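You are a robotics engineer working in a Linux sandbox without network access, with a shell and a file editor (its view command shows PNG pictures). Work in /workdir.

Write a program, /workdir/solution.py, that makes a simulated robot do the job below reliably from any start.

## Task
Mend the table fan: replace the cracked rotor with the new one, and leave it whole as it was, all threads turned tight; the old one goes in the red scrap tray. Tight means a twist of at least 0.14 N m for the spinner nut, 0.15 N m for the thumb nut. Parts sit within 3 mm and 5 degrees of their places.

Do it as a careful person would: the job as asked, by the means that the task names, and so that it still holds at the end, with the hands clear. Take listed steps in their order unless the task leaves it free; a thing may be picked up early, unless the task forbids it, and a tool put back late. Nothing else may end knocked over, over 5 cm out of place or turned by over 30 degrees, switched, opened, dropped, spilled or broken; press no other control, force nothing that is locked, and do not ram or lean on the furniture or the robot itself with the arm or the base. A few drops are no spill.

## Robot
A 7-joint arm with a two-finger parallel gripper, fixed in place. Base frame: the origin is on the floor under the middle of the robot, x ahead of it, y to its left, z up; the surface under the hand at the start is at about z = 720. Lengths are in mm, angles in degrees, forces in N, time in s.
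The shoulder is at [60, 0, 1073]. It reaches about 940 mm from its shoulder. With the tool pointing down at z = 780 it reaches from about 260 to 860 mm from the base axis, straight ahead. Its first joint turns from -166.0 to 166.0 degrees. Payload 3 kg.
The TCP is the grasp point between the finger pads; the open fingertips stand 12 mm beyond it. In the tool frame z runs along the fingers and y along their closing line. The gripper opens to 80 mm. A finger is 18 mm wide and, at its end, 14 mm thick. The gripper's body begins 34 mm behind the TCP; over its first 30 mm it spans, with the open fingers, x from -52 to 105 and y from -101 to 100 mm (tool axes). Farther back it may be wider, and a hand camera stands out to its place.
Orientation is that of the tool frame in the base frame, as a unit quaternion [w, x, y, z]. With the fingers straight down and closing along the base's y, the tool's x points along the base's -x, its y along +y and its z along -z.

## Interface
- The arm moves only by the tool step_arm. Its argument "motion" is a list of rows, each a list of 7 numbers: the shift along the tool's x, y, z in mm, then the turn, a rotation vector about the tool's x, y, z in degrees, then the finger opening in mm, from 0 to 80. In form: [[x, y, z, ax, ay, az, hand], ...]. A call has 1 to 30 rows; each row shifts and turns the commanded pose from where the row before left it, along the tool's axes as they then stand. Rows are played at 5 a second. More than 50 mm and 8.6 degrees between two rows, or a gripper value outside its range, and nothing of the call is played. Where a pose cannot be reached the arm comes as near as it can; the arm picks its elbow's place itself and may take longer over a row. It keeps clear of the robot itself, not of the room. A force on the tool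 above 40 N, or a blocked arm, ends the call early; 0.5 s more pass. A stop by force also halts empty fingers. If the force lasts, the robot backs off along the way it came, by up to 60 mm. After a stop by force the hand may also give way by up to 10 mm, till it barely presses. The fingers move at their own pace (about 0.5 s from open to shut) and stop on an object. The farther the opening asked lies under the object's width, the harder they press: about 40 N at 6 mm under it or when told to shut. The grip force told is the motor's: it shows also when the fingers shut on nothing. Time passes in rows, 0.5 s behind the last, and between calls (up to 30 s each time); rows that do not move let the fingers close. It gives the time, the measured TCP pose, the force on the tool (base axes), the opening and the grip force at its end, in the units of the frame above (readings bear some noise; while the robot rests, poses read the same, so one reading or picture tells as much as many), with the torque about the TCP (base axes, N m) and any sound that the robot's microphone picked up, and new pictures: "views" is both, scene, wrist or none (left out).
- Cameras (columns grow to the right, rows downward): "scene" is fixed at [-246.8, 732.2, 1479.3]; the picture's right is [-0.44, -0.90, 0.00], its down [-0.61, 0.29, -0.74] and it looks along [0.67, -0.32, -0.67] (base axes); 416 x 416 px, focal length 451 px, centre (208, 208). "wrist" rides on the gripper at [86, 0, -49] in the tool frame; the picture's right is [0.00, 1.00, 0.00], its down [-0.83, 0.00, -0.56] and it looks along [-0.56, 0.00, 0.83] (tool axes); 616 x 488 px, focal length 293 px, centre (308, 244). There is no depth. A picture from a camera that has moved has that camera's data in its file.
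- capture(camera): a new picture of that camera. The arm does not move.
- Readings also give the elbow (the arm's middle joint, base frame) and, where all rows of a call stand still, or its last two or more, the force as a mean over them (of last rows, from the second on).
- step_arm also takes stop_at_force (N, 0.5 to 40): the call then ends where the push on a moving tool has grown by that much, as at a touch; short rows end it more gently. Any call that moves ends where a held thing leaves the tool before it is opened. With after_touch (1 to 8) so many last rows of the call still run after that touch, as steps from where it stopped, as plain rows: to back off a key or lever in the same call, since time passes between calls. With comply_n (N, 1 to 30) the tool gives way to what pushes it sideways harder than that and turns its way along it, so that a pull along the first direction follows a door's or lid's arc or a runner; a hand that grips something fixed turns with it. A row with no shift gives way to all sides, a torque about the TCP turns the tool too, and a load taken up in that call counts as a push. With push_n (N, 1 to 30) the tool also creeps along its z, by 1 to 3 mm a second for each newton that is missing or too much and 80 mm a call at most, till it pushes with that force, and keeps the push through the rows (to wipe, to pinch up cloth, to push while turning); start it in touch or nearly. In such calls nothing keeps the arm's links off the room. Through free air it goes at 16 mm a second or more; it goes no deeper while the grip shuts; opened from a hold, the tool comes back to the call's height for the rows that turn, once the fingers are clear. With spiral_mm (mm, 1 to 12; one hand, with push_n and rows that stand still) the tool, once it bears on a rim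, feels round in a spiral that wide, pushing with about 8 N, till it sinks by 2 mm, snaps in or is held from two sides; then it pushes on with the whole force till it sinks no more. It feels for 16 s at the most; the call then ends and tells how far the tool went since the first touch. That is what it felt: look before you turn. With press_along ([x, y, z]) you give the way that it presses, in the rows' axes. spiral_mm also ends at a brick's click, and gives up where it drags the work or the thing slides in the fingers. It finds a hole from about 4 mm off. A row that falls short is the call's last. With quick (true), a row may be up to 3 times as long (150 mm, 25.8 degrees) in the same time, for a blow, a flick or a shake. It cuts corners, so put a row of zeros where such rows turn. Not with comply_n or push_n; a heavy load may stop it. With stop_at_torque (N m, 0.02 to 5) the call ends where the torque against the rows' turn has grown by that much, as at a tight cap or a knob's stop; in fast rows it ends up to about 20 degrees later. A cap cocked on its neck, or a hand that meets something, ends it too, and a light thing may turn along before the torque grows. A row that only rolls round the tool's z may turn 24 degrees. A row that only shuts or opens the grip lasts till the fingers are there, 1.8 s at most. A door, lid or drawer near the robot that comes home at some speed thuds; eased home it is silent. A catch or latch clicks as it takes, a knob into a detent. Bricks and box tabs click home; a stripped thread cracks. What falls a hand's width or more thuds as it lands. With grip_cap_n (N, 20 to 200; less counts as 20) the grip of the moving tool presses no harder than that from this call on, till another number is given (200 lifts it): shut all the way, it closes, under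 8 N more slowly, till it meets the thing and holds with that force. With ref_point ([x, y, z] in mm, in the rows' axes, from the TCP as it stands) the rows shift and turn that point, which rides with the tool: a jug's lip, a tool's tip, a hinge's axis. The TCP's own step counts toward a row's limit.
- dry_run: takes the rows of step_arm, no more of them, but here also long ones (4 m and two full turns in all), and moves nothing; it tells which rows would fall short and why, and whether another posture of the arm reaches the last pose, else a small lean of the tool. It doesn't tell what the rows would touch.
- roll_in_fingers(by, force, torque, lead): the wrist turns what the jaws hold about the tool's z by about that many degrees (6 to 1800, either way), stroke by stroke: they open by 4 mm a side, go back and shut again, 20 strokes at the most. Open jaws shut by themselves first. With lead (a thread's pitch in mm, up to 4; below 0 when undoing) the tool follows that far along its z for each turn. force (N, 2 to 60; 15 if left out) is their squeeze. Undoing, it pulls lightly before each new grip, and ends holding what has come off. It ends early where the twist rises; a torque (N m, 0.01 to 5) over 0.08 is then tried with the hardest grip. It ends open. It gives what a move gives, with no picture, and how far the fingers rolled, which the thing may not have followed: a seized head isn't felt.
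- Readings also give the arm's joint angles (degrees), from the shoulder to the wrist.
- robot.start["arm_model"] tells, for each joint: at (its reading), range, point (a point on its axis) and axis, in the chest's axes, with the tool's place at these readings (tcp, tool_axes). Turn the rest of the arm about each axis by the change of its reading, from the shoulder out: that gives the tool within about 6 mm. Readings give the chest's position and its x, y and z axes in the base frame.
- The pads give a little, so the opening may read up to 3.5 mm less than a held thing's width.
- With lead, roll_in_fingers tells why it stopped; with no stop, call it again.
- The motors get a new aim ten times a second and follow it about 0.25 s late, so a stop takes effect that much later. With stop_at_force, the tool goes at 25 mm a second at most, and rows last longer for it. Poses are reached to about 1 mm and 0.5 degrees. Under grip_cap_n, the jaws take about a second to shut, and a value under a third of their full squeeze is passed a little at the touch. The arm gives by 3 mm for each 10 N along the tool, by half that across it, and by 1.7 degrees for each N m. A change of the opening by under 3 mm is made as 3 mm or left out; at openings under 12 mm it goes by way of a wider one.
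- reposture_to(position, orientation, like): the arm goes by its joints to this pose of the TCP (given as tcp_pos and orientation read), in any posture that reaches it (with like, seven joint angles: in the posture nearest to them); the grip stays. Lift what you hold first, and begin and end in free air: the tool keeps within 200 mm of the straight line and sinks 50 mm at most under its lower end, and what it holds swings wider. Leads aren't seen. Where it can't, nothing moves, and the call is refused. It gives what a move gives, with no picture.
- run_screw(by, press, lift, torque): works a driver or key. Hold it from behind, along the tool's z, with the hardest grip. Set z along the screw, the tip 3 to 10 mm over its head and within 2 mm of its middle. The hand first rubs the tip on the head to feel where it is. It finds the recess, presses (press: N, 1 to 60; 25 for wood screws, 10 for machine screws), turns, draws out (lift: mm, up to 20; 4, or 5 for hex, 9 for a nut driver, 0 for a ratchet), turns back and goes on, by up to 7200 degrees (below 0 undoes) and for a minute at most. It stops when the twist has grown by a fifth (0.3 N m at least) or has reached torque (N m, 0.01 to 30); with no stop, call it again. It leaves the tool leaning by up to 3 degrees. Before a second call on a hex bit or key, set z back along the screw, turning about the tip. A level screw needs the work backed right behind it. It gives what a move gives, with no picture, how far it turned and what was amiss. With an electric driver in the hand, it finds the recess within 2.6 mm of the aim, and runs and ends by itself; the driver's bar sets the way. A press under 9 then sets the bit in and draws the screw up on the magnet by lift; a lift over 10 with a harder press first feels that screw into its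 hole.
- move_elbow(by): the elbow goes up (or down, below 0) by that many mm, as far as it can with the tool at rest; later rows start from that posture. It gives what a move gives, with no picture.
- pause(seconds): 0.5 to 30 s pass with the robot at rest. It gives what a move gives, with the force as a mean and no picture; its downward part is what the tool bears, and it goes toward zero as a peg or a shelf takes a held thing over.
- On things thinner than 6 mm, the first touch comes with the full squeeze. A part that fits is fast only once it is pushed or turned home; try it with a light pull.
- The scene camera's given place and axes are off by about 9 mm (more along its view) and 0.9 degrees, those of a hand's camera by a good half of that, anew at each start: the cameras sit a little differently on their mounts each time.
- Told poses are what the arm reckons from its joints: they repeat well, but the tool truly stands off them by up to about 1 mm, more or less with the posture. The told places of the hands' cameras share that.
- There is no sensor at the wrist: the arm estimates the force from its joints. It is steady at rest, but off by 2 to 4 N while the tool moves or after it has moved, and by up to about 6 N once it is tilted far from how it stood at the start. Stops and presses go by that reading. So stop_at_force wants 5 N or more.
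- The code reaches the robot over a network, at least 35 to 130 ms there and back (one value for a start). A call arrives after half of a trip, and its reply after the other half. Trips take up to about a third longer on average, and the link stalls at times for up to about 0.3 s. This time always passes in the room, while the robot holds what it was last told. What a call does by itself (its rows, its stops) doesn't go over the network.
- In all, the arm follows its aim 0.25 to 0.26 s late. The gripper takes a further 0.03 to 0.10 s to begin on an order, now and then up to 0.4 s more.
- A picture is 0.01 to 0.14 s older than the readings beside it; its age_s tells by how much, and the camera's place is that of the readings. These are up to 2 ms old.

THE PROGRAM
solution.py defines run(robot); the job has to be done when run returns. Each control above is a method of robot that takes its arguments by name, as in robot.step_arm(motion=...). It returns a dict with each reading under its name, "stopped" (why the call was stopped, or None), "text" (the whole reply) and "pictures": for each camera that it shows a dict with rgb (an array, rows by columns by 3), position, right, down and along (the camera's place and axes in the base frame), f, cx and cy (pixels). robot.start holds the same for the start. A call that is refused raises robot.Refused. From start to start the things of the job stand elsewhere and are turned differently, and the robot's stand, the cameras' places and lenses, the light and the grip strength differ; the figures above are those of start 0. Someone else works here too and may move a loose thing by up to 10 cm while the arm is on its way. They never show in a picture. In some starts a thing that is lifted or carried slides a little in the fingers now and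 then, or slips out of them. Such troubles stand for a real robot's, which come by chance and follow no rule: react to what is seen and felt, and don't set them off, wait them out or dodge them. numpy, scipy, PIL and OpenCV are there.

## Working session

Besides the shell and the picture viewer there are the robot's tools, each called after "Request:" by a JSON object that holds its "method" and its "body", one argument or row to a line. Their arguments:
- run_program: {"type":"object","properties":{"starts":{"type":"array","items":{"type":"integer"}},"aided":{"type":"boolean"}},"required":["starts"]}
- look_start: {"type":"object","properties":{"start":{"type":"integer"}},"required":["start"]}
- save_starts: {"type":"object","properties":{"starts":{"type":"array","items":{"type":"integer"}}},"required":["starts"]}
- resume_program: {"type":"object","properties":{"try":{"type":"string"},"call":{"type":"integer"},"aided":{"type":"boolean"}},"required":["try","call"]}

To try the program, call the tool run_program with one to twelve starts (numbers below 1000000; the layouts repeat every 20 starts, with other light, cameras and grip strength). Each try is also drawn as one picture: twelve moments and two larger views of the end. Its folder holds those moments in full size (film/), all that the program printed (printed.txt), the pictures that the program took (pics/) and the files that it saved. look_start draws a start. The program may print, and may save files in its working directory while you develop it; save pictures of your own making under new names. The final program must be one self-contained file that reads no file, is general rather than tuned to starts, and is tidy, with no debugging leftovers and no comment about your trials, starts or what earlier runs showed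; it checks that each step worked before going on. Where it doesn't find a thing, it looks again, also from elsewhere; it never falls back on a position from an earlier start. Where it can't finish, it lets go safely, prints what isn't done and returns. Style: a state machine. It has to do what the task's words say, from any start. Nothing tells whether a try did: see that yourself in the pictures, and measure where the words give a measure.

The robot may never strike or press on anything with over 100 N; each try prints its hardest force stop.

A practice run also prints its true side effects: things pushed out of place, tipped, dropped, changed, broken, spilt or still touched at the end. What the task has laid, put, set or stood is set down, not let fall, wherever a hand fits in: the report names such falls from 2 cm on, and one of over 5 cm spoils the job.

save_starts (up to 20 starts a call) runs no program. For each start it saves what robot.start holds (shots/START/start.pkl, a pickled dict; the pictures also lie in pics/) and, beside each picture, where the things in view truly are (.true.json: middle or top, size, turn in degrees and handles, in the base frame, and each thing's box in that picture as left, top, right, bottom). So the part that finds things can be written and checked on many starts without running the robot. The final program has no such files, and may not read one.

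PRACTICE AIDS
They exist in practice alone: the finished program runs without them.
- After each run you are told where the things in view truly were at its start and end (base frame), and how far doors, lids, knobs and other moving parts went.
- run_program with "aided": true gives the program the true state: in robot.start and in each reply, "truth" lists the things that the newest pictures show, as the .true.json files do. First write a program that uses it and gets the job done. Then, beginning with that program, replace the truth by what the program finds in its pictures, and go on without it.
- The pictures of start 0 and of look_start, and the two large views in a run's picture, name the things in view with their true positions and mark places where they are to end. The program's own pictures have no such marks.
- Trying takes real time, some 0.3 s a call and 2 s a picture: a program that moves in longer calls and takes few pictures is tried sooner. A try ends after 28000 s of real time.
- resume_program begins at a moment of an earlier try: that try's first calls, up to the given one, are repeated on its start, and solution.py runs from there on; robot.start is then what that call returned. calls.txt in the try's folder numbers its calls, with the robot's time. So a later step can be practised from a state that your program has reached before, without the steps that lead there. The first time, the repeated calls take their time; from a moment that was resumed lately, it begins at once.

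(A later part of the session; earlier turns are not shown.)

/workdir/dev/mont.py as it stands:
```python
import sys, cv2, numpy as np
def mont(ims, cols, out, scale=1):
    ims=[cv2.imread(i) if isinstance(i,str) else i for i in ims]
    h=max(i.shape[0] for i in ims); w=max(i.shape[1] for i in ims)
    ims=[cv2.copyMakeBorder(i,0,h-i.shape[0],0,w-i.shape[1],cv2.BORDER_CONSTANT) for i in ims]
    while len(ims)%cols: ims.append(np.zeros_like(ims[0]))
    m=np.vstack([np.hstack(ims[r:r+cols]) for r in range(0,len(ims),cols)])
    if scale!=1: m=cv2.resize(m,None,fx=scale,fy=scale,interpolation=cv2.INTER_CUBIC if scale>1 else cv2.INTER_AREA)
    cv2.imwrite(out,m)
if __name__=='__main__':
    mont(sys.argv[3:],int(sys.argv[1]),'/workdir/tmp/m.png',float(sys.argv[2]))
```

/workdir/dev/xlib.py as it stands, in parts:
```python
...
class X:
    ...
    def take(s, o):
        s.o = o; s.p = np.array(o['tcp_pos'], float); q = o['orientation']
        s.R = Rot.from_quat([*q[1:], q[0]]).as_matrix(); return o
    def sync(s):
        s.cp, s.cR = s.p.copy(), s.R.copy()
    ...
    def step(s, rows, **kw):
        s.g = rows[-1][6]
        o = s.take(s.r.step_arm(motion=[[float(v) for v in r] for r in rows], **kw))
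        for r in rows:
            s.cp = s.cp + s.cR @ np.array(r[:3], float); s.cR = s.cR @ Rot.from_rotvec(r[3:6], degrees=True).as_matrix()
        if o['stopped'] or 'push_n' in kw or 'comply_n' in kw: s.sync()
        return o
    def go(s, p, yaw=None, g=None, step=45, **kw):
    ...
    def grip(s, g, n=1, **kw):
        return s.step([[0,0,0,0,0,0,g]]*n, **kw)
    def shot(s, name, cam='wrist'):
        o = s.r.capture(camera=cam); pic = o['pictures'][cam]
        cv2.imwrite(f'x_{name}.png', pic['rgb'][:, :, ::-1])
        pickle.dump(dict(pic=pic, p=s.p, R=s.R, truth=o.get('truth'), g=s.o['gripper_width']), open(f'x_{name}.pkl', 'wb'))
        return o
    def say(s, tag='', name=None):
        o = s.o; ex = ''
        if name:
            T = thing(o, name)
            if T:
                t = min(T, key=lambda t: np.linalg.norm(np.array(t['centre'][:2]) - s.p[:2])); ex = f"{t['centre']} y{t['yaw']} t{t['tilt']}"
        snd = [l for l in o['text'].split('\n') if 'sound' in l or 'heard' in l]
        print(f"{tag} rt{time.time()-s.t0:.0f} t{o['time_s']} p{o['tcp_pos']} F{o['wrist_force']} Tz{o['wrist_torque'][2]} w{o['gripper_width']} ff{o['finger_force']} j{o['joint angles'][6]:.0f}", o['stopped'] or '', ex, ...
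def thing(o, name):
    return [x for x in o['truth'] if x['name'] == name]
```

```bash
cd /workdir; cat > dev/e5.py <<'EOF'
UV = np.array([[1,1],[-1,1]])/2**.5
def near(x, name, p):
    return min(thing(x.o, name), key=lambda t: np.linalg.norm(np.array(t['centre'][:2]) - p[:2]))
def roll(a, g, dz=0, per=24):
    n = int(np.ceil(abs(a)/per-1e-6)); return [[0,0,dz/n,0,0,a/n,g]]*n
def fix(x, p, g):
    d = x.R.T @ (np.asarray(p) - x.p); return [[*d,0,0,0,g]]
def unscrew(x, p, quick=False):
    x.go([*p,960], 45, g=29); x.shot('pre%d'%p[0])
    x.step(roll(95 - x.o['joint angles'][6], 29))
    x.go([*p,900]); x.go([*p,883], stop_at_force=8); x.say('down', 'thumb nut')
    zs = []
    for k in range(16):
        top = near(x,'thumb nut',p)['foot_top_z'][1]; zs.append(top)
        if len(zs) > 3 and zs[-1] <= zs[-4]: break
        z = max(883, top+2)
        x.step(fix(x,[*p,z],29) + [[0,0,0,0,0,0,17]] + roll(-288, 17, -.8) + [[0,0,0,0,0,0,29]] + roll(288, 29)); x.say(f'{(k+1)*.8:.1f}', 'thumb nut')
    x.shot('off%d'%p[0])
    x.grip(10); x.say('grip')
    x.step([[0,0,-5,0,0,0,10]]*4, stop_at_force=6); x.say('lift', 'thumb nut'); x.shot('lift%d'%p[0])
    return not x.o['stopped']
def run(robot):
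    x = X(robot)
    c = np.array(thing(robot.start, 'spinner nut')[0]['centre'][:2])
    N = [c + 114.3*np.array([np.cos(a), np.sin(a)]) for a in np.radians([165, -75, 45])]
    which = round(robot.start['tcp_pos'][0])
    if which == 360:
        N = [n+[0,-.3] for n in N]
        for i, p in enumerate(N):
            if not unscrew(x, p): return
            h = x.p[2] - near(x,'thumb nut',p)['foot_top_z'][0]
            q = UV @ [-290-50*i, 380]
            x.go([*p,960]); x.go([*q,960], 90); x.go([*q,728+h]); x.say('over'); x.go([*q,715+h], stop_at_force=5); x.say('set','thumb nut')
            x.grip(40); x.go([*q,790]); x.shot(f'put{i}'); x.say('put','thumb nut'); x.go([*q,960])
        x.go([*c,1000], 45, g=60); x.shot('nonuts')
        x.go([*c,920]); x.go([*c,893], stop_at_force=8); x.grip(0); x.say('knob', 'front grille'); x.shot('knob')
        x.go([*c,915], stop_at_force=8); x.say('up', 'front grille'); x.shot('gup')
        x.go([*c,980]); x.shot('gup2'); q = UV @ [480, 470]
        x.go([*q,980], 0); x.go([*q,770]); x.shot('gover'); x.go([*q,750], stop_at_force=5); x.say('gset', 'front grille'); x.grip(70); x.go([*q,860]); x.shot('gput'); x.go([*q,980])
        x.go([*c,1000], 45, g=80); x.shot('open0'); x.go([*c,940], 135); x.shot('open1'); x.go([*c,900], 45); x.shot('open2'); x.say()
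    elif which == 201:
        p = N[0]
        x.go([*p,960], 195, g=29); x.go([*p,900]); x.shot('a'); x.go([*p,880], stop_at_force=8); x.say('down', 'thumb nut')
        x.grip(0); x.say('grip')
        for k in range(6):
            x.step(roll(12, 0, per=6), stop_at_torque=.25); x.say('tight', 'thumb nut')
        x.grip(29); x.say('open'); x.step(roll(-70, 29)); x.grip(0, grip_cap_n=200)
        for k in range(5):
            x.step(roll(12, 0, per=6)); x.say('force', 'thumb nut'); print(x.o['text'].split('chest axes')[1])
        x.grip(29); x.say('open', 'thumb nut')
    elif which == 345:
        p = N[0]
        x.go([*p,960], 45, g=29)
        for a in (25.8, 30, 36, 48, 72):
            for s in (-1, 1):
                try: x.step([[0,0,0,0,0,s*a,29]]*int(144//a), quick=True); x.say(f'quick {a}')
                except robot.Refused as e: print(a, e)
        x.step(roll(-144,29)); x.say('plain'); x.step(roll(144,29)); x.say('plain')
        x.go([*p,900]); x.shot('a'); x.go([*p,883.5], stop_at_force=8); x.say('down', 'thumb nut')
        o = x.take(robot.roll_in_fingers(by=-720, lead=-1, torque=.5)); x.sync(); x.say('rif', 'thumb nut'); print(o['text'].split('chest axes')[1])
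        o = x.take(robot.roll_in_fingers(by=1000, lead=1, torque=.2)); x.sync(); x.say('rif', 'thumb nut'); print(o['text'].split('chest axes')[1])
EOF
cat dev/xlib.py dev/e5.py > solution.py
```

```text
(no output)
```

Request:
{"method": "run_program", "body": {
  "starts": [7,1,13],
  "aided": true
}}

```text
start 7: the program crashed; ended at 165 s after 60 calls; force stops 1, the hardest at 40 N; side effects: none; picture: runs/006_start7/film.png
truly, at the start (base frame, mm): new rotor middle [56.0, 686.0, 739.0], turned -171.0 degrees; front grille middle [316.0, 415.0, 875.0], turned -45.0 degrees; spinner nut middle [308.0, 407.0, 856.0], turned -45.0 degrees; thumb nut middle [388.0, 487.0, 867.0], turned -45.0 degrees; thumb nut middle [197.0, 436.0, 867.0], turned -45.0 degrees; thumb nut middle [337.0, 296.0, 867.0], turned -45.0 degrees; cracked rotor middle [312.0, 408.0, 827.0], turned -45.0 degrees; fan scrap top [494.0, 199.0, 724.0], turned -28.0 degrees; teal table fan middle [316.0, 415.0, 794.0], turned -45.0 degrees; red scrap tray middle [494.0, 199.0, 737.0], turned -28.0 degrees; leaflet middle [554.0, 614.0, 853.0], turned -45.0 degrees
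truly, at the end (base frame, mm): new rotor middle [56.0, 686.0, 739.0], turned -171.0 degrees; front grille middle [327.0, 409.0, 875.0], turned -34.0 degrees; spinner nut middle [321.0, 399.0, 856.0], turned -34.0 degrees; thumb nut middle [384.0, 494.0, 867.0], turned -34.0 degrees; thumb nut middle [63.0, 474.0, 728.0], turned -149.0 degrees; thumb nut middle [371.0, 297.0, 872.0], turned -104.0 degrees; cracked rotor middle [324.0, 401.0, 827.0], turned -34.0 degrees; fan scrap top [494.0, 199.0, 724.0], turned -28.0 degrees; red scrap tray middle [494.0, 199.0, 737.0], turned -28.0 degrees; teal table fan middle [327.0, 409.0, 794.0], turned -34.0 degrees
  [338.0, 296.0, 870.0] y-17.0 t0
4.0 rt629 t127.0 p[337.8, 296.4, 883.7] F[-1.2, -0.8, 0.8] Tz0.14 w28.9 ff0.2 j95  [340.0, 295.0, 871.0] y-109.0 t0
4.8 rt661 t133.2 p[337.6, 296.9, 884.8] F[-2.1, 0.0, 1.7] Tz-0.1 w28.9 ff0.1 j95  [337.0, 294.0, 872.0] y161.0 t0
5.6 rt697 t138.0 p[335.6, 295.4, 885.6] F[0.0, 0.9, 1.4] Tz-0.02 w28.9 ff0.1 j-105 stopped in row 21: the force on the tool passed its limit at 40 N (the readings are from after the stop); the commanded pose is now the measured one [354.0, 293.0, 872.0] y42.0 t0
6.4 rt742 t143.8 p[338.1, 296.3, 883.4] F[-1.6, 0.4, -0.8] Tz0.06 w17.1 ff0.0 j-209  [371.0, 297.0, 872.0] y-82.0 t0
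7.2 rt749 t146.0 p[336.5, 297.5, 883.6] F[-1.6, 1.2, -0.8] Tz0.04 w16.7 ff0.1 j-209  [371.0, 297.0, 872.0] y-104.0 t0
grip rt753 t147.2 p[336.5, 297.6, 883.6] F[-1.5, 1.2, -0.8] Tz0.04 w9.9 ff0.0 j-209  
lift rt756 t148.6 p[336.1, 297.3, 903.5] F[-0.1, -0.8, 0.0] Tz-0.05 w9.9 ff0.0 j-208  [371.0, 297.0, 872.0] y-104.0 t0
over rt768 t153.9 p[543.9, -14.9, 765.4] F[1.4, -0.6, 1.8] Tz0.06 w9.9 ff0.2 j-200  
set rt771 t155.0 p[544.1, -14.9, 752.0] F[0.9, -1.0, 1.1] Tz0.17 w9.9 ff0.0 j-199  [371.0, 297.0, 872.0] y-104.0 t0
put rt776 t156.9 p[543.6, -15.4, 788.0] F[0.5, -1.0, 0.9] Tz0.08 w39.9 ff0.0 j-200  [371.0, 297.0, 872.0] y-104.0 t0
down rt792 t165.2 p[268.7, 114.6, 959.7] F[0.7, -0.3, 2.4] Tz0.25 w28.9 ff0.1 j95  [371.0, 297.0, 872.0] y-104.0 t0
Traceback (most recent call last):
  File "solution.py", line 84, in run
    if not unscrew(x, p): return
           ~~~~~~~^^^^^^
  File "solution.py", line 71, in unscrew
    x.step(fix(x,[*p,z],29) + [[0,0,0,0,0,0,17]] + roll(-288, 17, -.8) + [[0,0,0,0,0,0,29]] + roll(288, 29)); x.say(f'{(k+1)*.8:.1f}', 'thumb nut')
    ~~~~~~^^^^^^^^^^^^^^^^^^^^^^^^^^^^^^^^^^^^^^^^^^^^^^^^^^^^^^^^^^^^^^^^^^^^^^^^^^^^^^^^^^^^^^^^^^^^^^^^^^
  File "solution.py", line 18, in step
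    o = s.take(s.r.step_arm(motion=[[float(v) for v in r] for r in rows], **kw))
               ~~~~~~~~~~~~^^^^^^^^^^^^^^^^^^^^^^^^^^^^^^^^^^^^^^^^^^^^^^^^^^^^
Refused: row 1 steps farther than a row can; nothing moved

start 1: the program ran to its end; ended at 25 s after 20 calls; force stops 0; side effects: none; picture: runs/006_start1/film.png
truly, at the start (base frame, mm): new rotor middle [32.0, 552.0, 739.0], turned 84.0 degrees; front grille middle [351.0, 379.0, 875.0], turned -45.0 degrees; spinner nut middle [343.0, 371.0, 856.0], turned -45.0 degrees; thumb nut middle [424.0, 452.0, 867.0], turned -45.0 degrees; thumb nut middle [233.0, 401.0, 867.0], turned -45.0 degrees; thumb nut middle [372.0, 261.0, 867.0], turned -45.0 degrees; cracked rotor middle [347.0, 373.0, 827.0], turned -45.0 degrees; fan scrap top [594.0, 158.0, 724.0], turned -40.0 degrees; teal table fan middle [351.0, 380.0, 794.0], turned -45.0 degrees; leaflet middle [503.0, 585.0, 853.0], turned -50.0 degrees
truly, at the end (base frame, mm): new rotor middle [32.0, 552.0, 739.0], turned 84.0 degrees; front grille middle [350.0, 379.0, 875.0], turned -46.0 degrees; thumb nut middle [232.0, 402.0, 867.0], turned -75.0 degrees; cracked rotor middle [347.0, 372.0, 827.0], turned -46.0 degrees; fan scrap top [594.0, 158.0, 724.0], turned -40.0 degrees; teal table fan middle [351.0, 380.0, 794.0], turned -46.0 degrees; leaflet middle [503.0, 585.0, 853.0], turned -50.0 degrees
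ip rt26 t9.1 p[232.9, 400.6, 881.1] F[-1.6, 1.4, 0.6] Tz0.07 w20.9 ff37.4 j-129  
tight rt37 t10.4 p[232.9, 400.6, 881.2] F[0.0, -0.4, -0.1] Tz0.15 w20.9 ff36.8 j-118 stopped in row 2: the torque grew by the amount asked; the commanded pose is now the measured one [233.0, 401.0, 867.0] y-57.0 t0
tight rt47 t11.4 p[233.1, 400.6, 881.3] F[-0.2, 0.8, -0.2] Tz-0.04 w20.5 ff37.3 j-112 stopped in row 2: the torque grew by the amount asked; the commanded pose is now the measured one [233.0, 401.0, 867.0] y-68.0 t0
tight rt54 t12.3 p[233.0, 400.6, 881.3] F[0.8, 0.1, 0.8] Tz-0.06 w20.2 ff36.8 j-111 stopped in row 2: the torque grew by the amount asked; the commanded pose is now the measured one [233.0, 401.0, 867.0] y-71.0 t0
tight rt62 t13.2 p[232.9, 400.6, 881.3] F[0.8, 0.7, 0.1] Tz-0.01 w20.5 ff36.9 j-109 stopped in row 2: the torque grew by the amount asked; the commanded pose is now the measured one [233.0, 401.0, 867.0] y-73.0 t0
tight rt70 t14.2 p[233.0, 400.6, 881.3] F[1.2, 0.0, -0.5] Tz0.0 w20.5 ff37.3 j-107 stopped in row 2: the torque grew by the amount asked; the commanded pose is now the measured one [233.0, 401.0, 867.0] y-74.0 t0
tight rt77 t15.1 p[232.7, 400.6, 881.3] F[-0.2, -0.7, -1.1] Tz-0.21 w20.5 ff37.4 j-106 stopped in row 2: the torque grew by the amount asked; the commanded pose is now the measured one [233.0, 401.0, 867.0] y-74.0 t0
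open rt82 t16.0 p[232.7, 400.6, 881.4] F[-0.2, -0.8, -1.0] Tz-0.1 w29.4 ff0.1 j-106  
force rt108 t19.1 p[230.2, 401.2, 881.5] F[-5.6, 2.9, 0.1] Tz0.26 w21.6 ff37.1 j-165  [233.0, 404.0, 867.0] y-76.0 t0
: [[1.0, 0.0, 0.0001], [0.0, 1.0, -0.0001], [-0.0001, 0.0001, 1.0]]
force rt116 t20.1 p[230.6, 401.9, 881.3] F[-5.8, 2.6, 0.1] Tz0.05 w20.5 ff36.7 j-153  [233.0, 404.0, 867.0] y-75.0 t0
: [[1.0, 0.0, 0.0002], [0.0, 1.0, -0.0001], [-0.0002, 0.0001, 1.0]]
force rt126 t21.1 p[230.3, 402.4, 881.5] F[-6.5, 6.0, -0.8] Tz0.39 w21.2 ff37.0 j-142  [233.0, 404.0, 867.0] y-76.0 t0
: [[1.0, 0.0, 0.0002], [0.0, 1.0, -0.0002], [-0.0002, 0.0002, 1.0]]
force rt135 t22.2 p[231.3, 402.6, 881.7] F[-5.4, 4.9, -0.7] Tz0.41 w21.9 ff36.5 j-129  [233.0, 403.0, 867.0] y-76.0 t0
: [[1.0, 0.0, 0.0], [0.0, 1.0, -0.0002], [0.0, 0.0002, 1.0]]
force rt143 t23.2 p[231.8, 402.1, 881.8] F[-2.5, 5.5, -0.2] Tz0.07 w21.4 ff36.4 j-117  [232.0, 402.0, 867.0] y-75.0 t0
: [[1.0, 0.0, 0.0001], [0.0, 1.0, -0.0001], [-0.0001, 0.0001, 1.0]]
open rt150 t24.6 p[231.7, 402.1, 881.8] F[0.9, 0.3, -0.2] Tz-0.02 w29.2 ff0.0 j-117  [232.0, 402.0, 867.0] y-75.0 t0

start 13: the program ran to its end; ended at 108 s after 18 calls; force stops 0; side effects: none; picture: runs/006_start13/film.png
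truly, at the start (base frame, mm): new rotor middle [200.0, 596.0, 739.0], turned -51.0 degrees; front grille middle [422.0, 379.0, 875.0], turned -45.0 degrees; spinner nut middle [414.0, 371.0, 856.0], turned -45.0 degrees; thumb nut middle [494.0, 452.0, 867.0], turned -45.0 degrees; thumb nut middle [304.0, 401.0, 867.0], turned -45.0 degrees; thumb nut middle [443.0, 261.0, 867.0], turned -45.0 degrees; cracked rotor middle [418.0, 373.0, 827.0], turned -45.0 degrees; fan scrap top [576.0, 157.0, 724.0], turned -45.0 degrees; teal table fan middle [422.0, 380.0, 794.0], turned -45.0 degrees; red scrap tray middle [576.0, 157.0, 737.0], turned -45.0 degrees
truly, at the end (base frame, mm): new rotor middle [200.0, 596.0, 739.0], turned -51.0 degrees; front grille middle [422.0, 379.0, 875.0], turned -45.0 degrees; spinner nut middle [413.0, 371.0, 856.0], turned -45.0 degrees; thumb nut middle [494.0, 452.0, 867.0], turned -45.0 degrees; thumb nut middle [303.0, 401.0, 867.0], turned -57.0 degrees; cracked rotor middle [418.0, 373.0, 827.0], turned -45.0 degrees; fan scrap top [576.0, 157.0, 724.0], turned -45.0 degrees; teal table fan middle [422.0, 380.0, 794.0], turned -45.0 degrees; red scrap tray middle [576.0, 157.0, 737.0], turned -45.0 degrees; leaflet middle [660.0, 633.0, 853.0], turned -50.0 degrees
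quick 25.8 rt7 t3.5 p[303.1, 400.4, 959.8] F[0.9, 2.1, 0.4] Tz-0.03 w29.3 ff0.1 j-116  
quick 25.8 rt12 t5.1 p[304.0, 400.7, 959.9] F[-1.9, 2.2, 0.4] Tz-0.08 w29.3 ff0.0 j13  
30 row 1 steps farther than a row can; nothing moved
30 row 1 steps farther than a row can; nothing moved
36 row 1 steps farther than a row can; nothing moved
36 row 1 steps farther than a row can; nothing moved
48 row 1 steps farther than a row can; nothing moved
48 row 1 steps farther than a row can; nothing moved
72 row 1 steps farther than a row can; nothing moved
72 row 1 steps farther than a row can; nothing moved
plain rt19 t7.6 p[303.5, 400.6, 959.6] F[-1.0, 1.3, -0.4] Tz0.03 w29.3 ff0.1 j-131  
plain rt23 t9.4 p[303.6, 400.5, 959.7] F[0.0, 1.6, -0.3] Tz-0.13 w29.3 ff0.0 j14  
down rt29 t11.7 p[303.4, 400.2, 883.3] F[-1.1, 0.6, 0.1] Tz0.13 w29.3 ff0.1 j16  [304.0, 401.0, 867.0] y-45.0 t0
rif rt386 t60.6 p[302.7, 399.9, 885.3] F[-1.1, 1.6, 0.1] Tz-0.03 w34.9 ff0.2 j-161  [303.0, 401.0, 869.0] y-45.0 t0
: [[1.0, 0.0, 0.0], [0.0, 1.0, 0.0], [0.0, 0.0, 1.0]]
fingers rolled: -720.0
strokes: 5
rif rt673 t108.1 p[302.9, 400.5, 885.0] F[-1.3, 1.1, -0.4] Tz0.1 w34.6 ff0.1 j8 the twist at the wrist rose to the torque asked for [303.0, 401.0, 867.0] y-57.0 t0
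: [[1.0, 0.0, 0.0], [0.0, 1.0, 0.0], [0.0, 0.0, 1.0]]
fingers rolled: 740.0
strokes: 6
stopped: the twist at the wrist rose to the torque asked for
```

```bash
cd /workdir; ls -l --time-style=full-iso runs/00[678]*/{printed.txt,film.png,solution.py}
```

```text
-rw-r--r-- 1 agent agent  960496 1970-01-01 00:00:00.000000000 +0000 runs/006_start1/film.png
-rw-r--r-- 1 agent agent    2616 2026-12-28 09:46:15.661878836 +0000 runs/006_start1/printed.txt
-rw-r--r-- 1 agent agent    6597 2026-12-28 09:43:44.885912284 +0000 runs/006_start1/solution.py
-rw-r--r-- 1 agent agent  951375 1970-01-01 00:00:00.000000000 +0000 runs/006_start13/film.png
-rw-r--r-- 1 agent agent    1397 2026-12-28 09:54:57.783943582 +0000 runs/006_start13/printed.txt
-rw-r--r-- 1 agent agent    6597 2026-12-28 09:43:43.421930641 +0000 runs/006_start13/solution.py
-rw-r--r-- 1 agent agent 1360914 1970-01-01 00:00:00.000000000 +0000 runs/006_start7/film.png
-rw-r--r-- 1 agent agent    5212 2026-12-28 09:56:56.879938234 +0000 runs/006_start7/printed.txt
-rw-r--r-- 1 agent agent    6597 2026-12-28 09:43:42.779726153 +0000 runs/006_start7/solution.py
```

```bash
cd /workdir/runs/006_start7; head -24 printed.txt | cut -c1-170; ls *.png; python3 ../../dev/mont.py 3 1 x_off197.png x_lift197.png x_put0.png
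```

```text
down rt13 t5.5 p[197.5, 436.5, 883.0] F[-0.5, -1.7, 2.1] Tz-0.02 w29.3 ff0.1 j98  [197.0, 436.0, 867.0] y-45.0 t0
0.8 rt52 t11.9 p[197.4, 435.9, 884.2] F[2.0, 0.0, 0.5] Tz0.06 w28.5 ff0.1 j98  [197.0, 436.0, 868.0] y-123.0 t0
1.6 rt90 t18.4 p[197.8, 436.0, 884.7] F[-0.6, 1.8, -0.1] Tz0.02 w28.9 ff0.1 j98  [197.0, 436.0, 869.0] y155.0 t0
2.4 rt130 t25.0 p[197.6, 436.3, 884.0] F[1.4, -1.0, 0.4] Tz-0.02 w28.9 ff0.1 j99  [197.0, 436.0, 869.0] y75.0 t0
3.2 rt162 t31.5 p[197.5, 436.8, 884.2] F[-0.6, 1.0, 0.4] Tz0.02 w28.9 ff0.1 j99  [197.0, 436.0, 870.0] y-3.0 t0
4.0 rt198 t37.7 p[197.3, 436.3, 884.2] F[-0.4, 0.1, 0.1] Tz0.09 w28.9 ff0.1 j98  [197.0, 436.0, 871.0] y-86.0 t0
4.8 rt232 t44.3 p[197.7, 436.3, 884.2] F[-0.8, 0.8, 3.5] Tz0.07 w28.9 ff0.1 j99  [197.0, 436.0, 872.0] y-168.0 t0
5.6 rt265 t50.6 p[197.9, 436.5, 884.2] F[-1.2, -0.4, 2.6] Tz-0.03 w28.9 ff0.0 j99  [197.0, 435.0, 872.0] y97.0 t0
6.4 rt299 t56.8 p[197.6, 436.0, 883.9] F[-0.9, -0.1, 0.4] Tz0.0 w28.9 ff0.1 j99  [197.0, 436.0, 873.0] y5.0 t0
7.2 rt333 t63.0 p[197.9, 436.9, 884.3] F[2.1, 1.5, 1.9] Tz-0.03 w28.9 ff0.0 j99  [197.0, 436.0, 873.0] y-85.0 t0
8.0 rt367 t69.2 p[197.8, 435.4, 884.3] F[-1.0, 0.2, 3.0] Tz-0.01 w28.9 ff0.1 j99  [197.0, 436.0, 873.0] y-174.0 t0
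8.8 rt399 t75.4 p[196.8, 436.2, 884.1] F[-1.1, -0.3, 0.1] Tz0.02 w28.9 ff0.1 j99  [197.0, 436.0, 873.0] y99.0 t0
grip rt405 t76.5 p[196.9, 436.3, 884.1] F[-1.1, -0.7, 0.4] Tz0.18 w21.3 ff41.1 j98  
lift rt412 t77.9 p[196.8, 436.6, 903.7] F[-1.2, -2.1, 0.5] Tz0.05 w21.3 ff40.5 j97  [197.0, 436.0, 893.0] y98.0 t0
over rt436 t84.3 p[64.2, 474.0, 751.5] F[-0.1, -0.9, 0.8] Tz-0.05 w21.3 ff41.0 j15  
STOP stopped in row 1: the force on the tool changed by as much as was asked; the commanded pose now lies on the row's line, as far along as the tool got
set rt440 t85.7 p[62.8, 473.5, 739.0] F[-0.6, -1.8, 0.4] Tz0.03 w21.3 ff40.9 j16 stopped in row 1: the force on the tool changed by as much as was asked; the commanded po
put rt446 t87.8 p[64.1, 473.6, 790.0] F[0.2, -0.7, 0.2] Tz-0.04 w40.3 ff0.2 j12  [63.0, 474.0, 728.0] y-149.0 t0
down rt464 t95.3 p[338.6, 297.6, 883.1] F[-0.1, -0.7, 1.6] Tz0.08 w29.3 ff0.1 j96  [336.0, 296.0, 867.0] y-45.0 t0
0.8 rt497 t101.7 p[337.4, 295.7, 884.2] F[0.0, -0.9, -0.2] Tz-0.02 w28.9 ff0.1 j96  [337.0, 296.0, 868.0] y-120.0 t0
1.6 rt532 t108.0 p[337.6, 296.4, 884.2] F[-0.5, 0.6, 1.3] Tz-0.05 w28.5 ff0.1 j96  [338.0, 296.0, 869.0] y160.0 t0
2.4 rt565 t114.2 p[337.4, 296.2, 884.5] F[1.4, -0.7, 1.3] Tz-0.07 w28.5 ff0.2 j95  [338.0, 296.0, 869.0] y71.0 t0
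3.2 rt596 t120.7 p[337.9, 296.4, 884.0] F[1.5, 0.0, 1.2] Tz-0.02 w28.9 ff0.1 j95  [338.0, 296.0, 870.0] y-17.0 t0
4.0 rt629 t127.0 p[337.8, 296.4, 883.7] F[-1.2, -0.8, 0.8] Tz0.14 w28.9 ff0.2 j95  [340.0, 295.0, 871.0] y-109.0 t0
film.png
x_lift197.png
x_lift337.png
x_off197.png
x_off337.png
x_pre197.png
x_pre337.png
x_pre388.png
x_put0.png
x_put1.png
```

View /workdir/tmp/m.png

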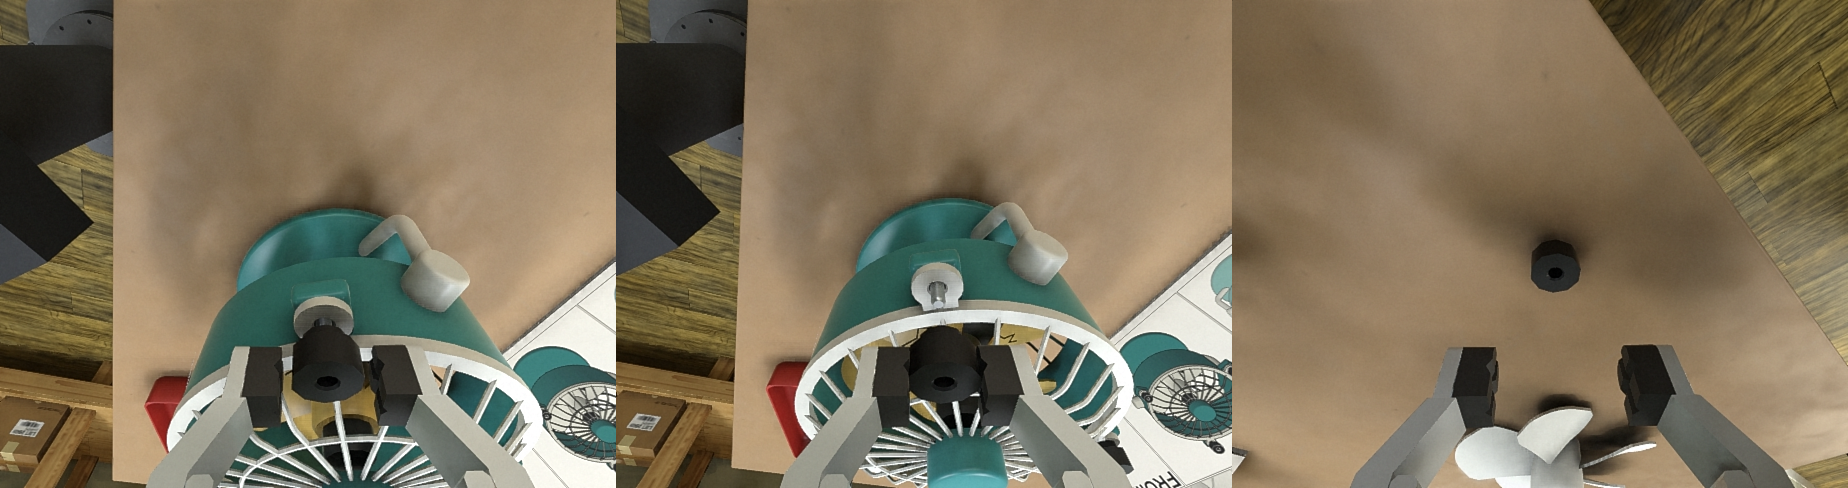

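View /workdir/runs/006_start7/film.png

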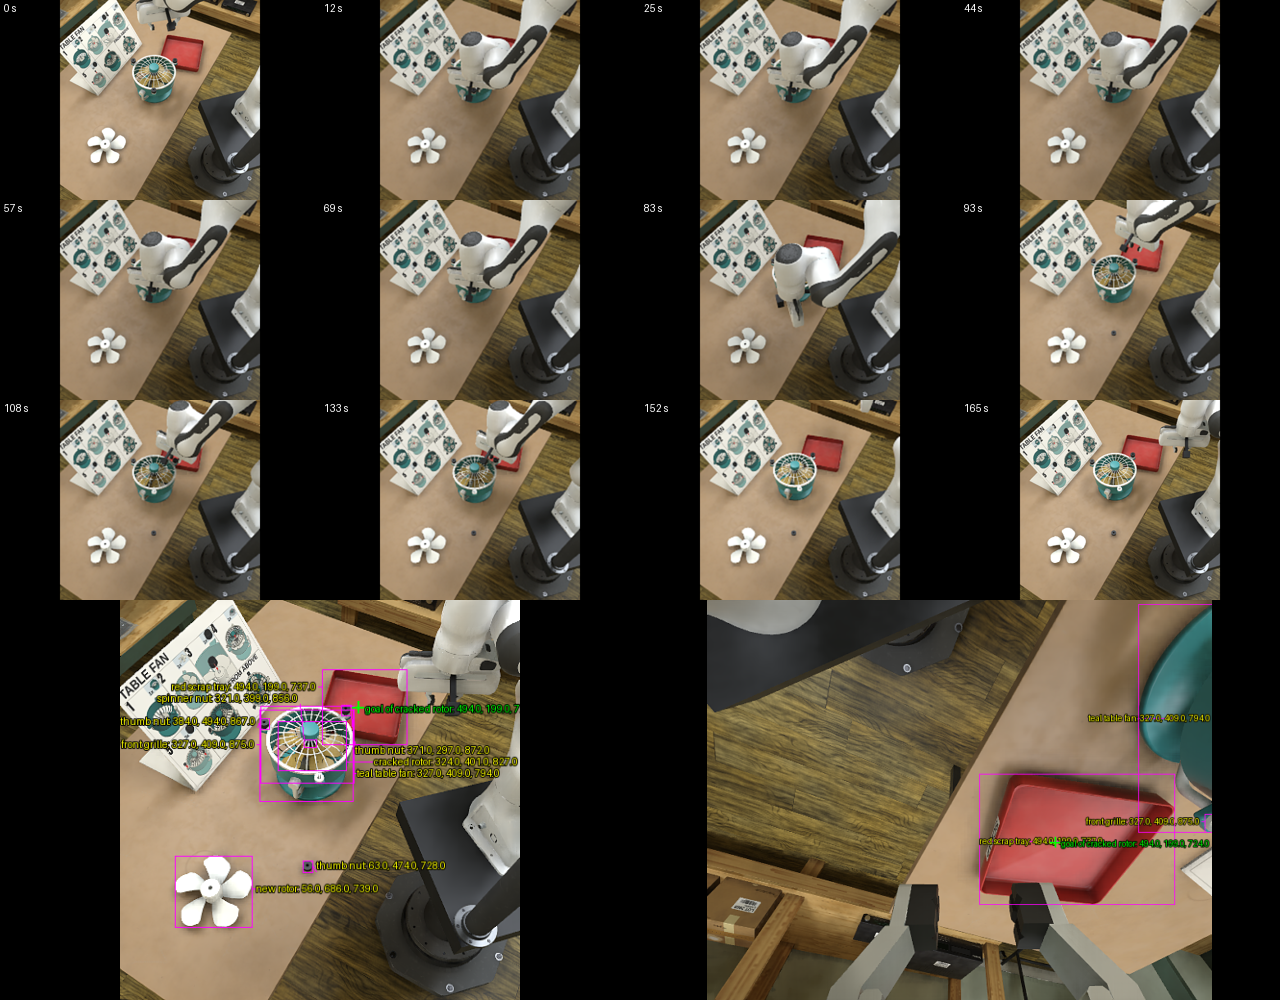

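```bash
cd /workdir; cat > dev/g3.py <<'EOF'
import pickle, numpy as np, cv2
from mont import mont
ims=[]
for i in range(20):
    s=pickle.load(open(f'/workdir/shots/{i}/start.pkl','rb'))
    U,Vv=np.meshgrid(np.arange(-900,900,4.),np.arange(1300,100,-4.))
    P=np.dstack([(U+Vv)/2**.5,(Vv-U)/2**.5,np.full_like(U,720)])
    p=s['pictures']['scene']; x=(P-p['position'])@np.array([p['right'],p['down'],p['along']]).T
    uv=(x[...,:2]/x[...,2:]*p['f']+[p['cx'],p['cy']]).astype(np.float32)
    im=cv2.remap(p['rgb'][:,:,::-1],uv[...,0],uv[...,1],cv2.INTER_LINEAR)
    cv2.circle(im,(225,325),200,(0,255,255),1); cv2.putText(im,str(i),(5,20),0,.7,(255,255,255),2)
    ims.append(im)
mont(ims,4,'/workdir/tmp/m.png')
EOF
cd dev; python3 g3.py
```

```text
(no output)
```

View /workdir/tmp/m.png

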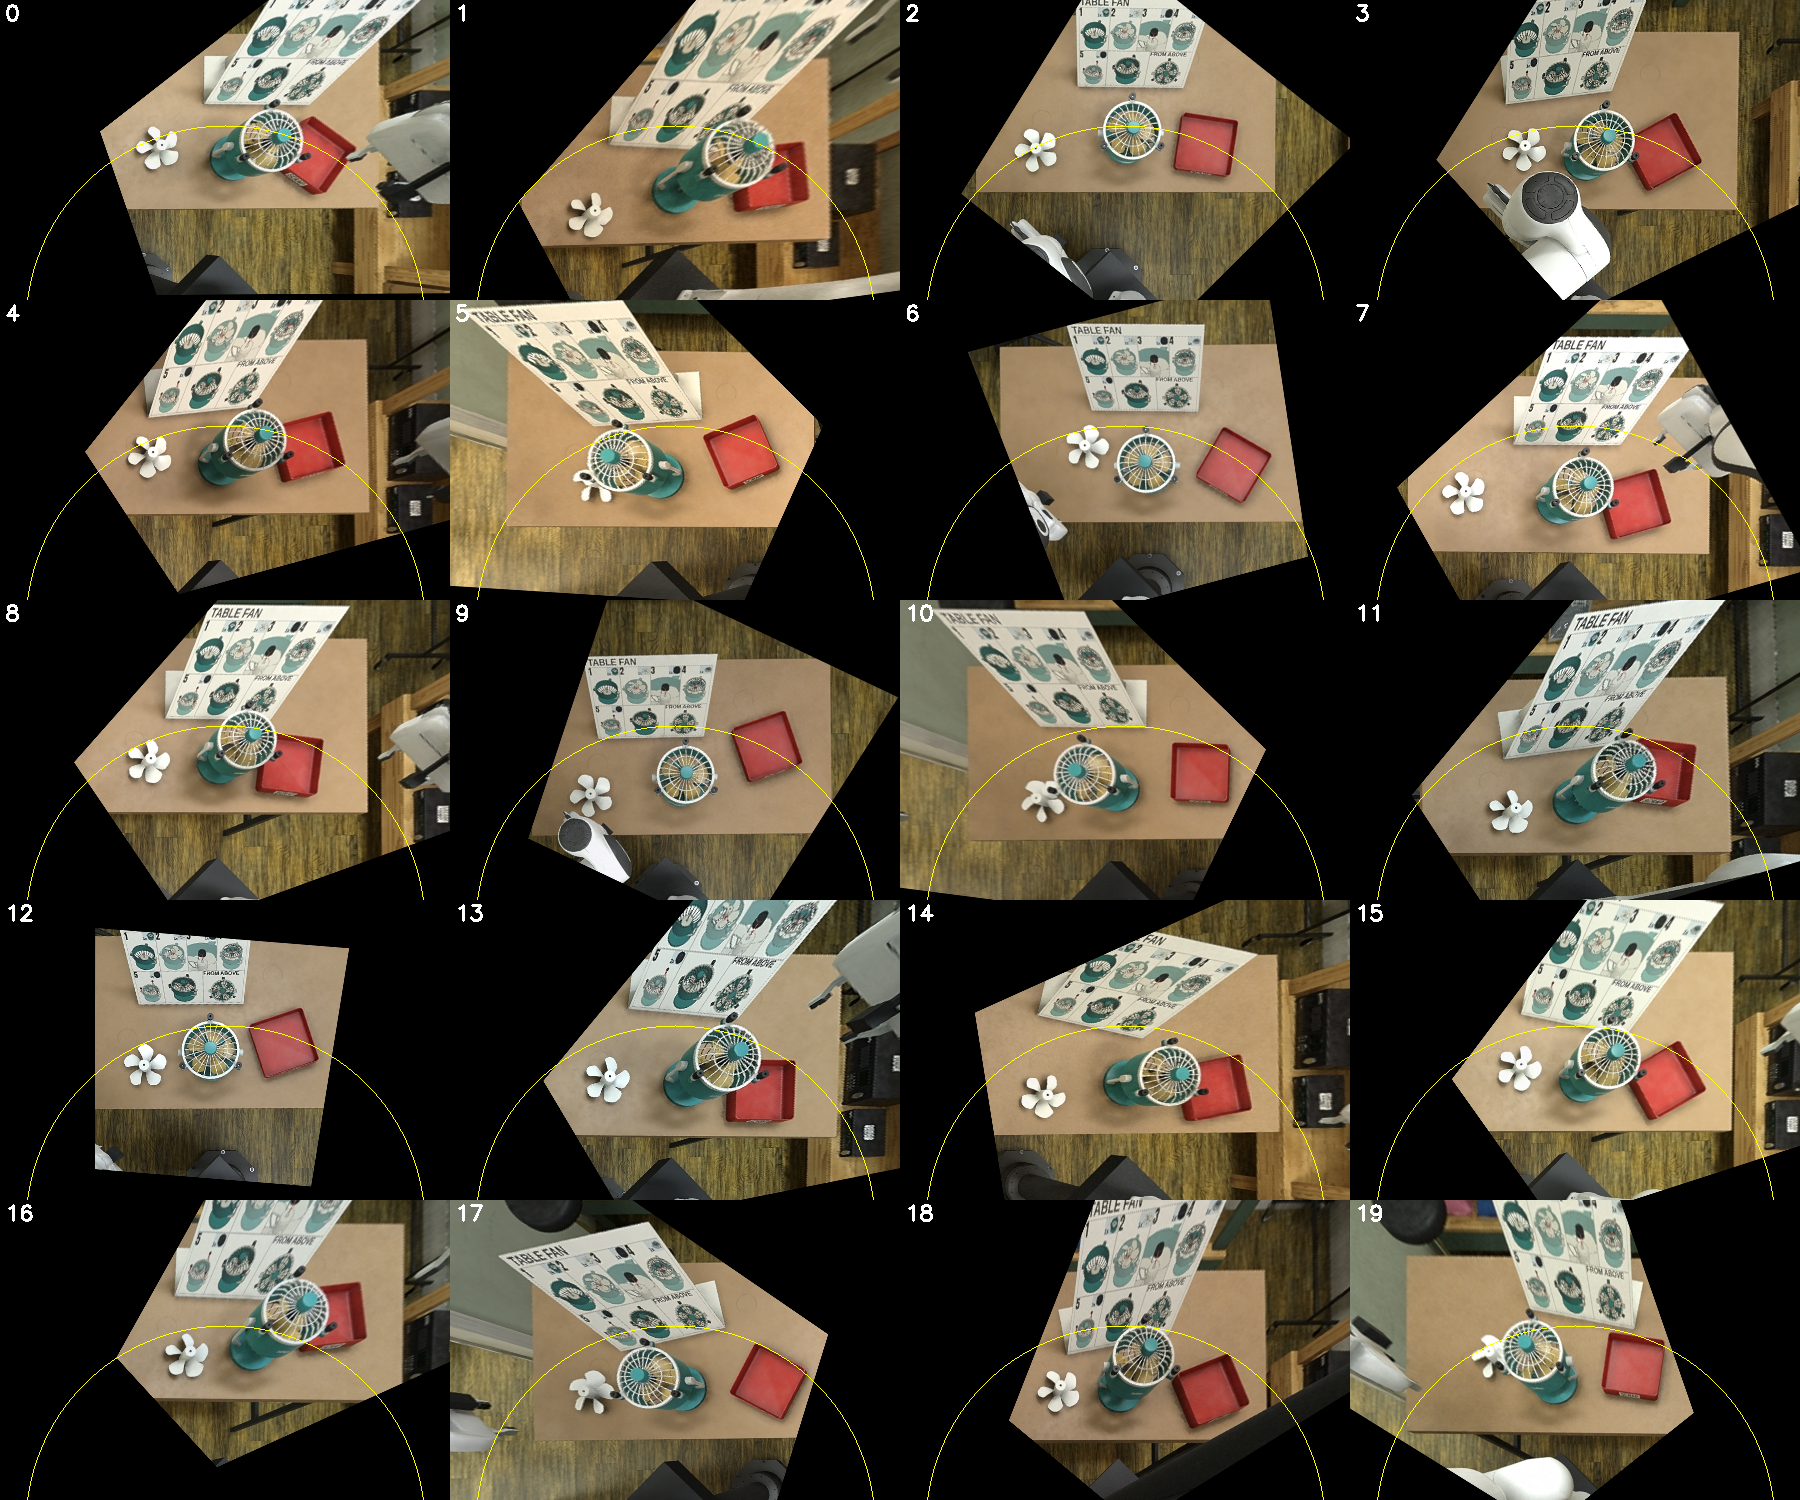

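```bash
cd /workdir; cat > dev/e6.py <<'EOF'
UV = np.array([[1,1],[-1,1]])/2**.5
def near(x, name, p):
    T = thing(x.o, name)
    if not T:
        x.take({**x.o, 'truth': x.r.capture(camera='wrist')['truth']}); T = thing(x.o, name)
    return min(T, key=lambda t: np.linalg.norm(np.array(t['centre'][:2]) - p[:2]))
def roll(a, g, dz=0, per=24):
    n = int(np.ceil(abs(a)/per-1e-6)); return [[0,0,dz/n,0,0,a/n,g]]*n
def hold(g, dz=0): return [[0,0,dz,0,0,0,g]]
def strokes(x, p, z, a, n, shut, opn, pitch, push=0, **kw):
    d = .7 * x.R.T @ (np.array([*p, z]) - x.p)
    if np.linalg.norm(d) > 8: raise RuntimeError('far')
    rows = (hold(shut) + roll(a, shut, pitch*a/360 + push) + hold(opn) + roll(-a, opn, -push)) * n
    rows = [list(r) for r in rows]
    if np.linalg.norm(d) > .3: x.cp = x.cp; rows[-1][:3] = np.array(rows[-1][:3]) + d
    return x.step(rows, **kw)
def shot(x, name):
    o = x.shot(name); x.o = {**x.o, 'truth': o['truth']}
def nutxy(x, p):
    return np.array(near(x, 'thumb nut', p)['centre'][:2])
def setdown(x, q, z, name, yaw=None, g=45):
    x.go([*x.cp[:2], 960]); x.go([*q, 960], yaw); x.go([*q, z+10]); shot(x, 'over_'+name); x.go([*q, z-5], stop_at_force=5); x.say('set '+name)
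    x.grip(g); x.go([*q, z+70]); shot(x, 'put_'+name); x.go([*q, 960])
def seat(x, p, z, g, name):
    x.go([*p, z+22]); shot(x, 'above_'+name); x.go([*p, z+10]); shot(x, 'above2_'+name)
    x.go([*p, z-3], stop_at_force=5, step=4); x.say('touch '+name); shot(x, 'touch_'+name)
def run(robot):
    x = X(robot); which = round(robot.start['tcp_pos'][0]); var = {360:0, 345:1, 201:2, 43:3, 417:4}.get(which, 5)
    c = np.array(thing(robot.start, 'spinner nut')[0]['centre'][:2]); f = UV.T @ c
    rot = np.array(thing(robot.start, 'new rotor')[0]['handles'][0][:2]); tray = np.array(thing(robot.start, 'fan scrap')[0]['top'][:2])
    cand = np.array([[u, v] for u in range(-560, 560, 10) for v in range(int(f[1]-135), int(f[1]+130), 10)]) @ UV.T
    D = lambda q: np.linalg.norm(cand - q, axis=1)
    sc = np.min([D(c)-250, D(rot)-210, D(tray)-275, 770-D([60,0]), (cand@UV)[:,1]-f[1]+110, (cand@UV)[:,0]-f[0]+540, f[0]+480-(cand@UV)[:,0]], 0); G = cand[sc.argmax()]; print('grille', G, sc.max())
    spots = []
    for i in range(4):
        sc = np.min([D(c)-215, D(rot)-130, D(tray)-190, D(G)-170, 770-D([60,0]), D([60,0])-330, f[1]+20-(cand@UV)[:,1]] + [D(s)-60 for s in spots], 0)
        spots.append(cand[np.argmin(np.where(sc > 0, D(c), 1e4))])
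    print(spots)
    x.go([*c,1000], -20, g=80); shot(x,'cal0'); x.go([*c,1000], 70); shot(x,'cal1'); x.go([*c,1000], 160); shot(x,'cal2'); x.go([*c,940], 225); shot(x,'cal3')
    ANG = [165, -75, 45]; YAW = [165, 105, 45]
    for i in range(3):
        p = nutxy(x, c + 114.3*np.array([np.cos(np.radians(ANG[i])), np.sin(np.radians(ANG[i]))]))
        x.go([*p,940], YAW[i]-48, g=30); x.go([*p,905]); shot(x, f'pre{i}'); x.go([*p,881.5], stop_at_force=8); x.say('down', 'thumb nut')
        for k in range(9):
            strokes(x, p, min(882.3+.7*k, 887), -96, 3, 15, 30, 1); x.say(f'un{k}', 'thumb nut'); p = .5*p + .5*nutxy(x, p)
        x.go([*p, 882]); shot(x, f'off{i}'); x.grip(0); x.step([[0,0,-5,0,0,0,0]]*3, stop_at_force=5); x.say('lift', 'thumb nut')
        if x.o['stopped']: return
        shot(x, f'lift{i}'); setdown(x, spots[i], 737, f'nut{i}', 60)
    x.go([*c,1000], 45, g=60); shot(x, 'nonuts'); c = np.array(near(x,'front grille',c)['handles'][0][:2])
    x.go([*c,920]); shot(x,'knob0'); x.go([*c,893], stop_at_force=8); x.grip(0); x.say('knob', 'front grille'); shot(x,'knob')
    x.go([*c,912], stop_at_force=10); x.say('up', 'front grille'); shot(x,'gup')
    setdown(x, G, 758, 'grille', g=70)
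    x.go([*c,1000], 45, g=80); shot(x,'open0'); x.go([*c,940], 135); shot(x,'open1'); x.go([*c,900], 90, g=42); shot(x,'open2')
    c = np.array(near(x,'spinner nut',c)['centre'][:2]); x.go([*c,866], stop_at_force=8); x.say('spin', 'spinner nut')
    x.grip(0); x.say('grip'); sg = -1
    y0 = near(x,'spinner nut',c)['yaw']; x.step(roll(-24, 0, per=6), stop_at_torque=.3); x.say('try ccw', 'spinner nut'); x.say('', 'cracked rotor'); x.step(roll(-48, 0, per=6), stop_at_torque=.3); x.say('try ccw', 'spinner nut')
    if x.o['stopped']: sg = 1
    x.grip(41); x.go([*c,866], 70+sg*120); zs = []
    for k in range(20):
        t = near(x,'spinner nut',c); zs.append(t['foot_top_z'][1])
        if len(zs) > 3 and zs[-1] <= zs[-4]: break
        strokes(x, c, zs[-1]+2, sg*240, 1, 24, 41, -sg*1.25); x.say(f'sp{k}', 'spinner nut')
    pitch = 1.25; top = zs[-1]; nsp = len(zs)
    x.go([*c, top+1], 70); shot(x,'spoff'); x.grip(0); x.step([[0,0,-5,0,0,0,0]]*4, stop_at_force=5); x.say('lift', 'spinner nut')
    if x.o['stopped']: return
    shot(x,'splift'); setdown(x, spots[3], 740, 'spinner', 60, g=55)
    x.go([*c,940], 70, g=56); shot(x,'old0'); x.go([*c,885]); shot(x,'old1'); x.go([*c,847], stop_at_force=8); x.grip(0); x.say('old', 'cracked rotor'); shot(x,'old2')
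    x.go([*c,910], stop_at_force=25); x.say('oldup', 'cracked rotor'); shot(x,'old3')
    if x.o['stopped']: return
    setdown(x, tray, 763, 'old', 20, g=60)
    x.go([*c,1000], 45, g=80); shot(x,'shaft0'); x.go([*c,940], 135); shot(x,'shaft1'); x.go([*c,895], 70); shot(x,'shaft2'); x.go([*c,895], 160); shot(x,'shaft3'); x.go([*c,960], 90)
    x.go([*rot,960]); shot(x,'new0'); rot = np.array(near(x,'new rotor',rot)['handles'][0][:2])
    x.go([*rot,800], g=56); shot(x,'new1'); x.go([*rot,759], stop_at_force=8); x.grip(0); x.say('new', 'new rotor'); shot(x,'new2')
    x.go([*rot,960]); x.go([*c,960], 70); seat(x, c, 895, 0, 'new')
    x.go([*c, 843], stop_at_force=6); x.say('down', 'new rotor'); shot(x,'newdown')
    if x.p[2] > 850:
        o = x.step(hold(0)*2, push_n=8, spiral_mm=4); x.say('spiral', 'new rotor'); print(o['text'].split('chest axes')[1])
        x.go([*x.cp[:2], 843], stop_at_force=12); x.say('down', 'new rotor'); shot(x,'newdown2')
    x.grip(56); x.go([*c, 885]); shot(x,'newon'); x.say('on', 'new rotor'); x.go([*c, 960])
    def fetch(q, name, z, g):
        x.go([*q, 960], 60, g=g); x.go([*q, 810]); shot(x, 'fetch0_%d'%q[0]); q = np.array(near(x, name, q)['centre'][:2]); x.go([*q, z], stop_at_force=8); x.grip(0); x.say('got', name); shot(x, 'fetch1_%d'%q[0]); x.go([*q, 960])
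    fetch(spots[3], 'spinner nut', 740, 44); x.go([*c, 960], 70-sg*120); seat(x, c, top+1, 0, 'spinner'); x.grip(41)
    for k in range(nsp+3):
        t = near(x,'spinner nut',c)
        strokes(x, c, t['foot_top_z'][1]+2, -sg*240, 1, 24, 41, -sg*1.25, push=var%2, stop_at_torque=.25); x.say(f'in{k}', 'spinner nut')
        if x.o['stopped'] and t['foot_top_z'][1] < 867: break
        if x.o['stopped']: x.grip(41); x.go([*c, x.cp[2]], 70-sg*120)
    for k in range(5):
        x.step(roll(-sg*6, 0, per=3)); x.say('more', 'spinner nut'); x.say('', 'new rotor')
    x.grip(44); x.go([*c, 900]); shot(x,'spon'); x.go([*c, 960])
    x.go([*G, 960], 45, g=60); shot(x,'gfetch0'); t = near(x,'front grille',G); G = np.array(t['handles'][0][:2]); gy = t['yaw']; print(t)
    x.go([*G, 830]); shot(x,'gfetch1'); x.go([*G, 758], stop_at_force=8); x.grip(0); x.say('got','front grille'); x.go([*G, 960]); shot(x,'gcarry')
    x.go([*c, 960]); shot(x,'gcarry2'); fy = near(x,'teal table fan',c)['yaw']; gy = near(x,'front grille',c)['yaw']; x.go([*c, 940], 45+fy-gy)
    seat(x, c, 893, 0, 'grille'); x.say('', 'front grille'); x.grip(60); x.go([*c, 940]); shot(x,'gon'); x.say('', 'front grille')
    for i in range(3):
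        a = np.radians(ANG[i]+fy+45); p = c + 114.3*np.array([np.cos(a), np.sin(a)])
        fetch(spots[i], 'thumb nut', 737, 34); x.go([*p, 960], YAW[i]+48); seat(x, p, 882, 0, f'nut{i}'); x.say('', 'thumb nut')
        if x.p[2] > 884:
            o = x.step(hold(0)*2, push_n=6, spiral_mm=3); x.say('spiral', 'thumb nut'); print(o['text'].split('chest axes')[1])
        x.grip(30); p = x.p[:2].copy(); x.go([*p, 886])
        for k in range(14):
            t = near(x,'thumb nut',p)
            strokes(x, p, max(881.5, t['foot_top_z'][1]+5.5), 96, 3, 15, 30, 1, push=var%2*.7, stop_at_torque=.25); x.say(f'in{k}', 'thumb nut'); p = .5*p + .5*nutxy(x, p)
            if x.o['stopped'] and t['foot_top_z'][1] < 877: break
            if x.o['stopped']: x.grip(30); x.go([*p, x.cp[2]], YAW[i]+48)
        x.grip(30); x.go([*p, 905]); shot(x, f'done{i}'); x.go([*p, 960])
    x.go([*c,1000], 45, g=80); shot(x,'end')
EOF
cat dev/xlib.py dev/e6.py > solution.py
```

```text
(no output)
```

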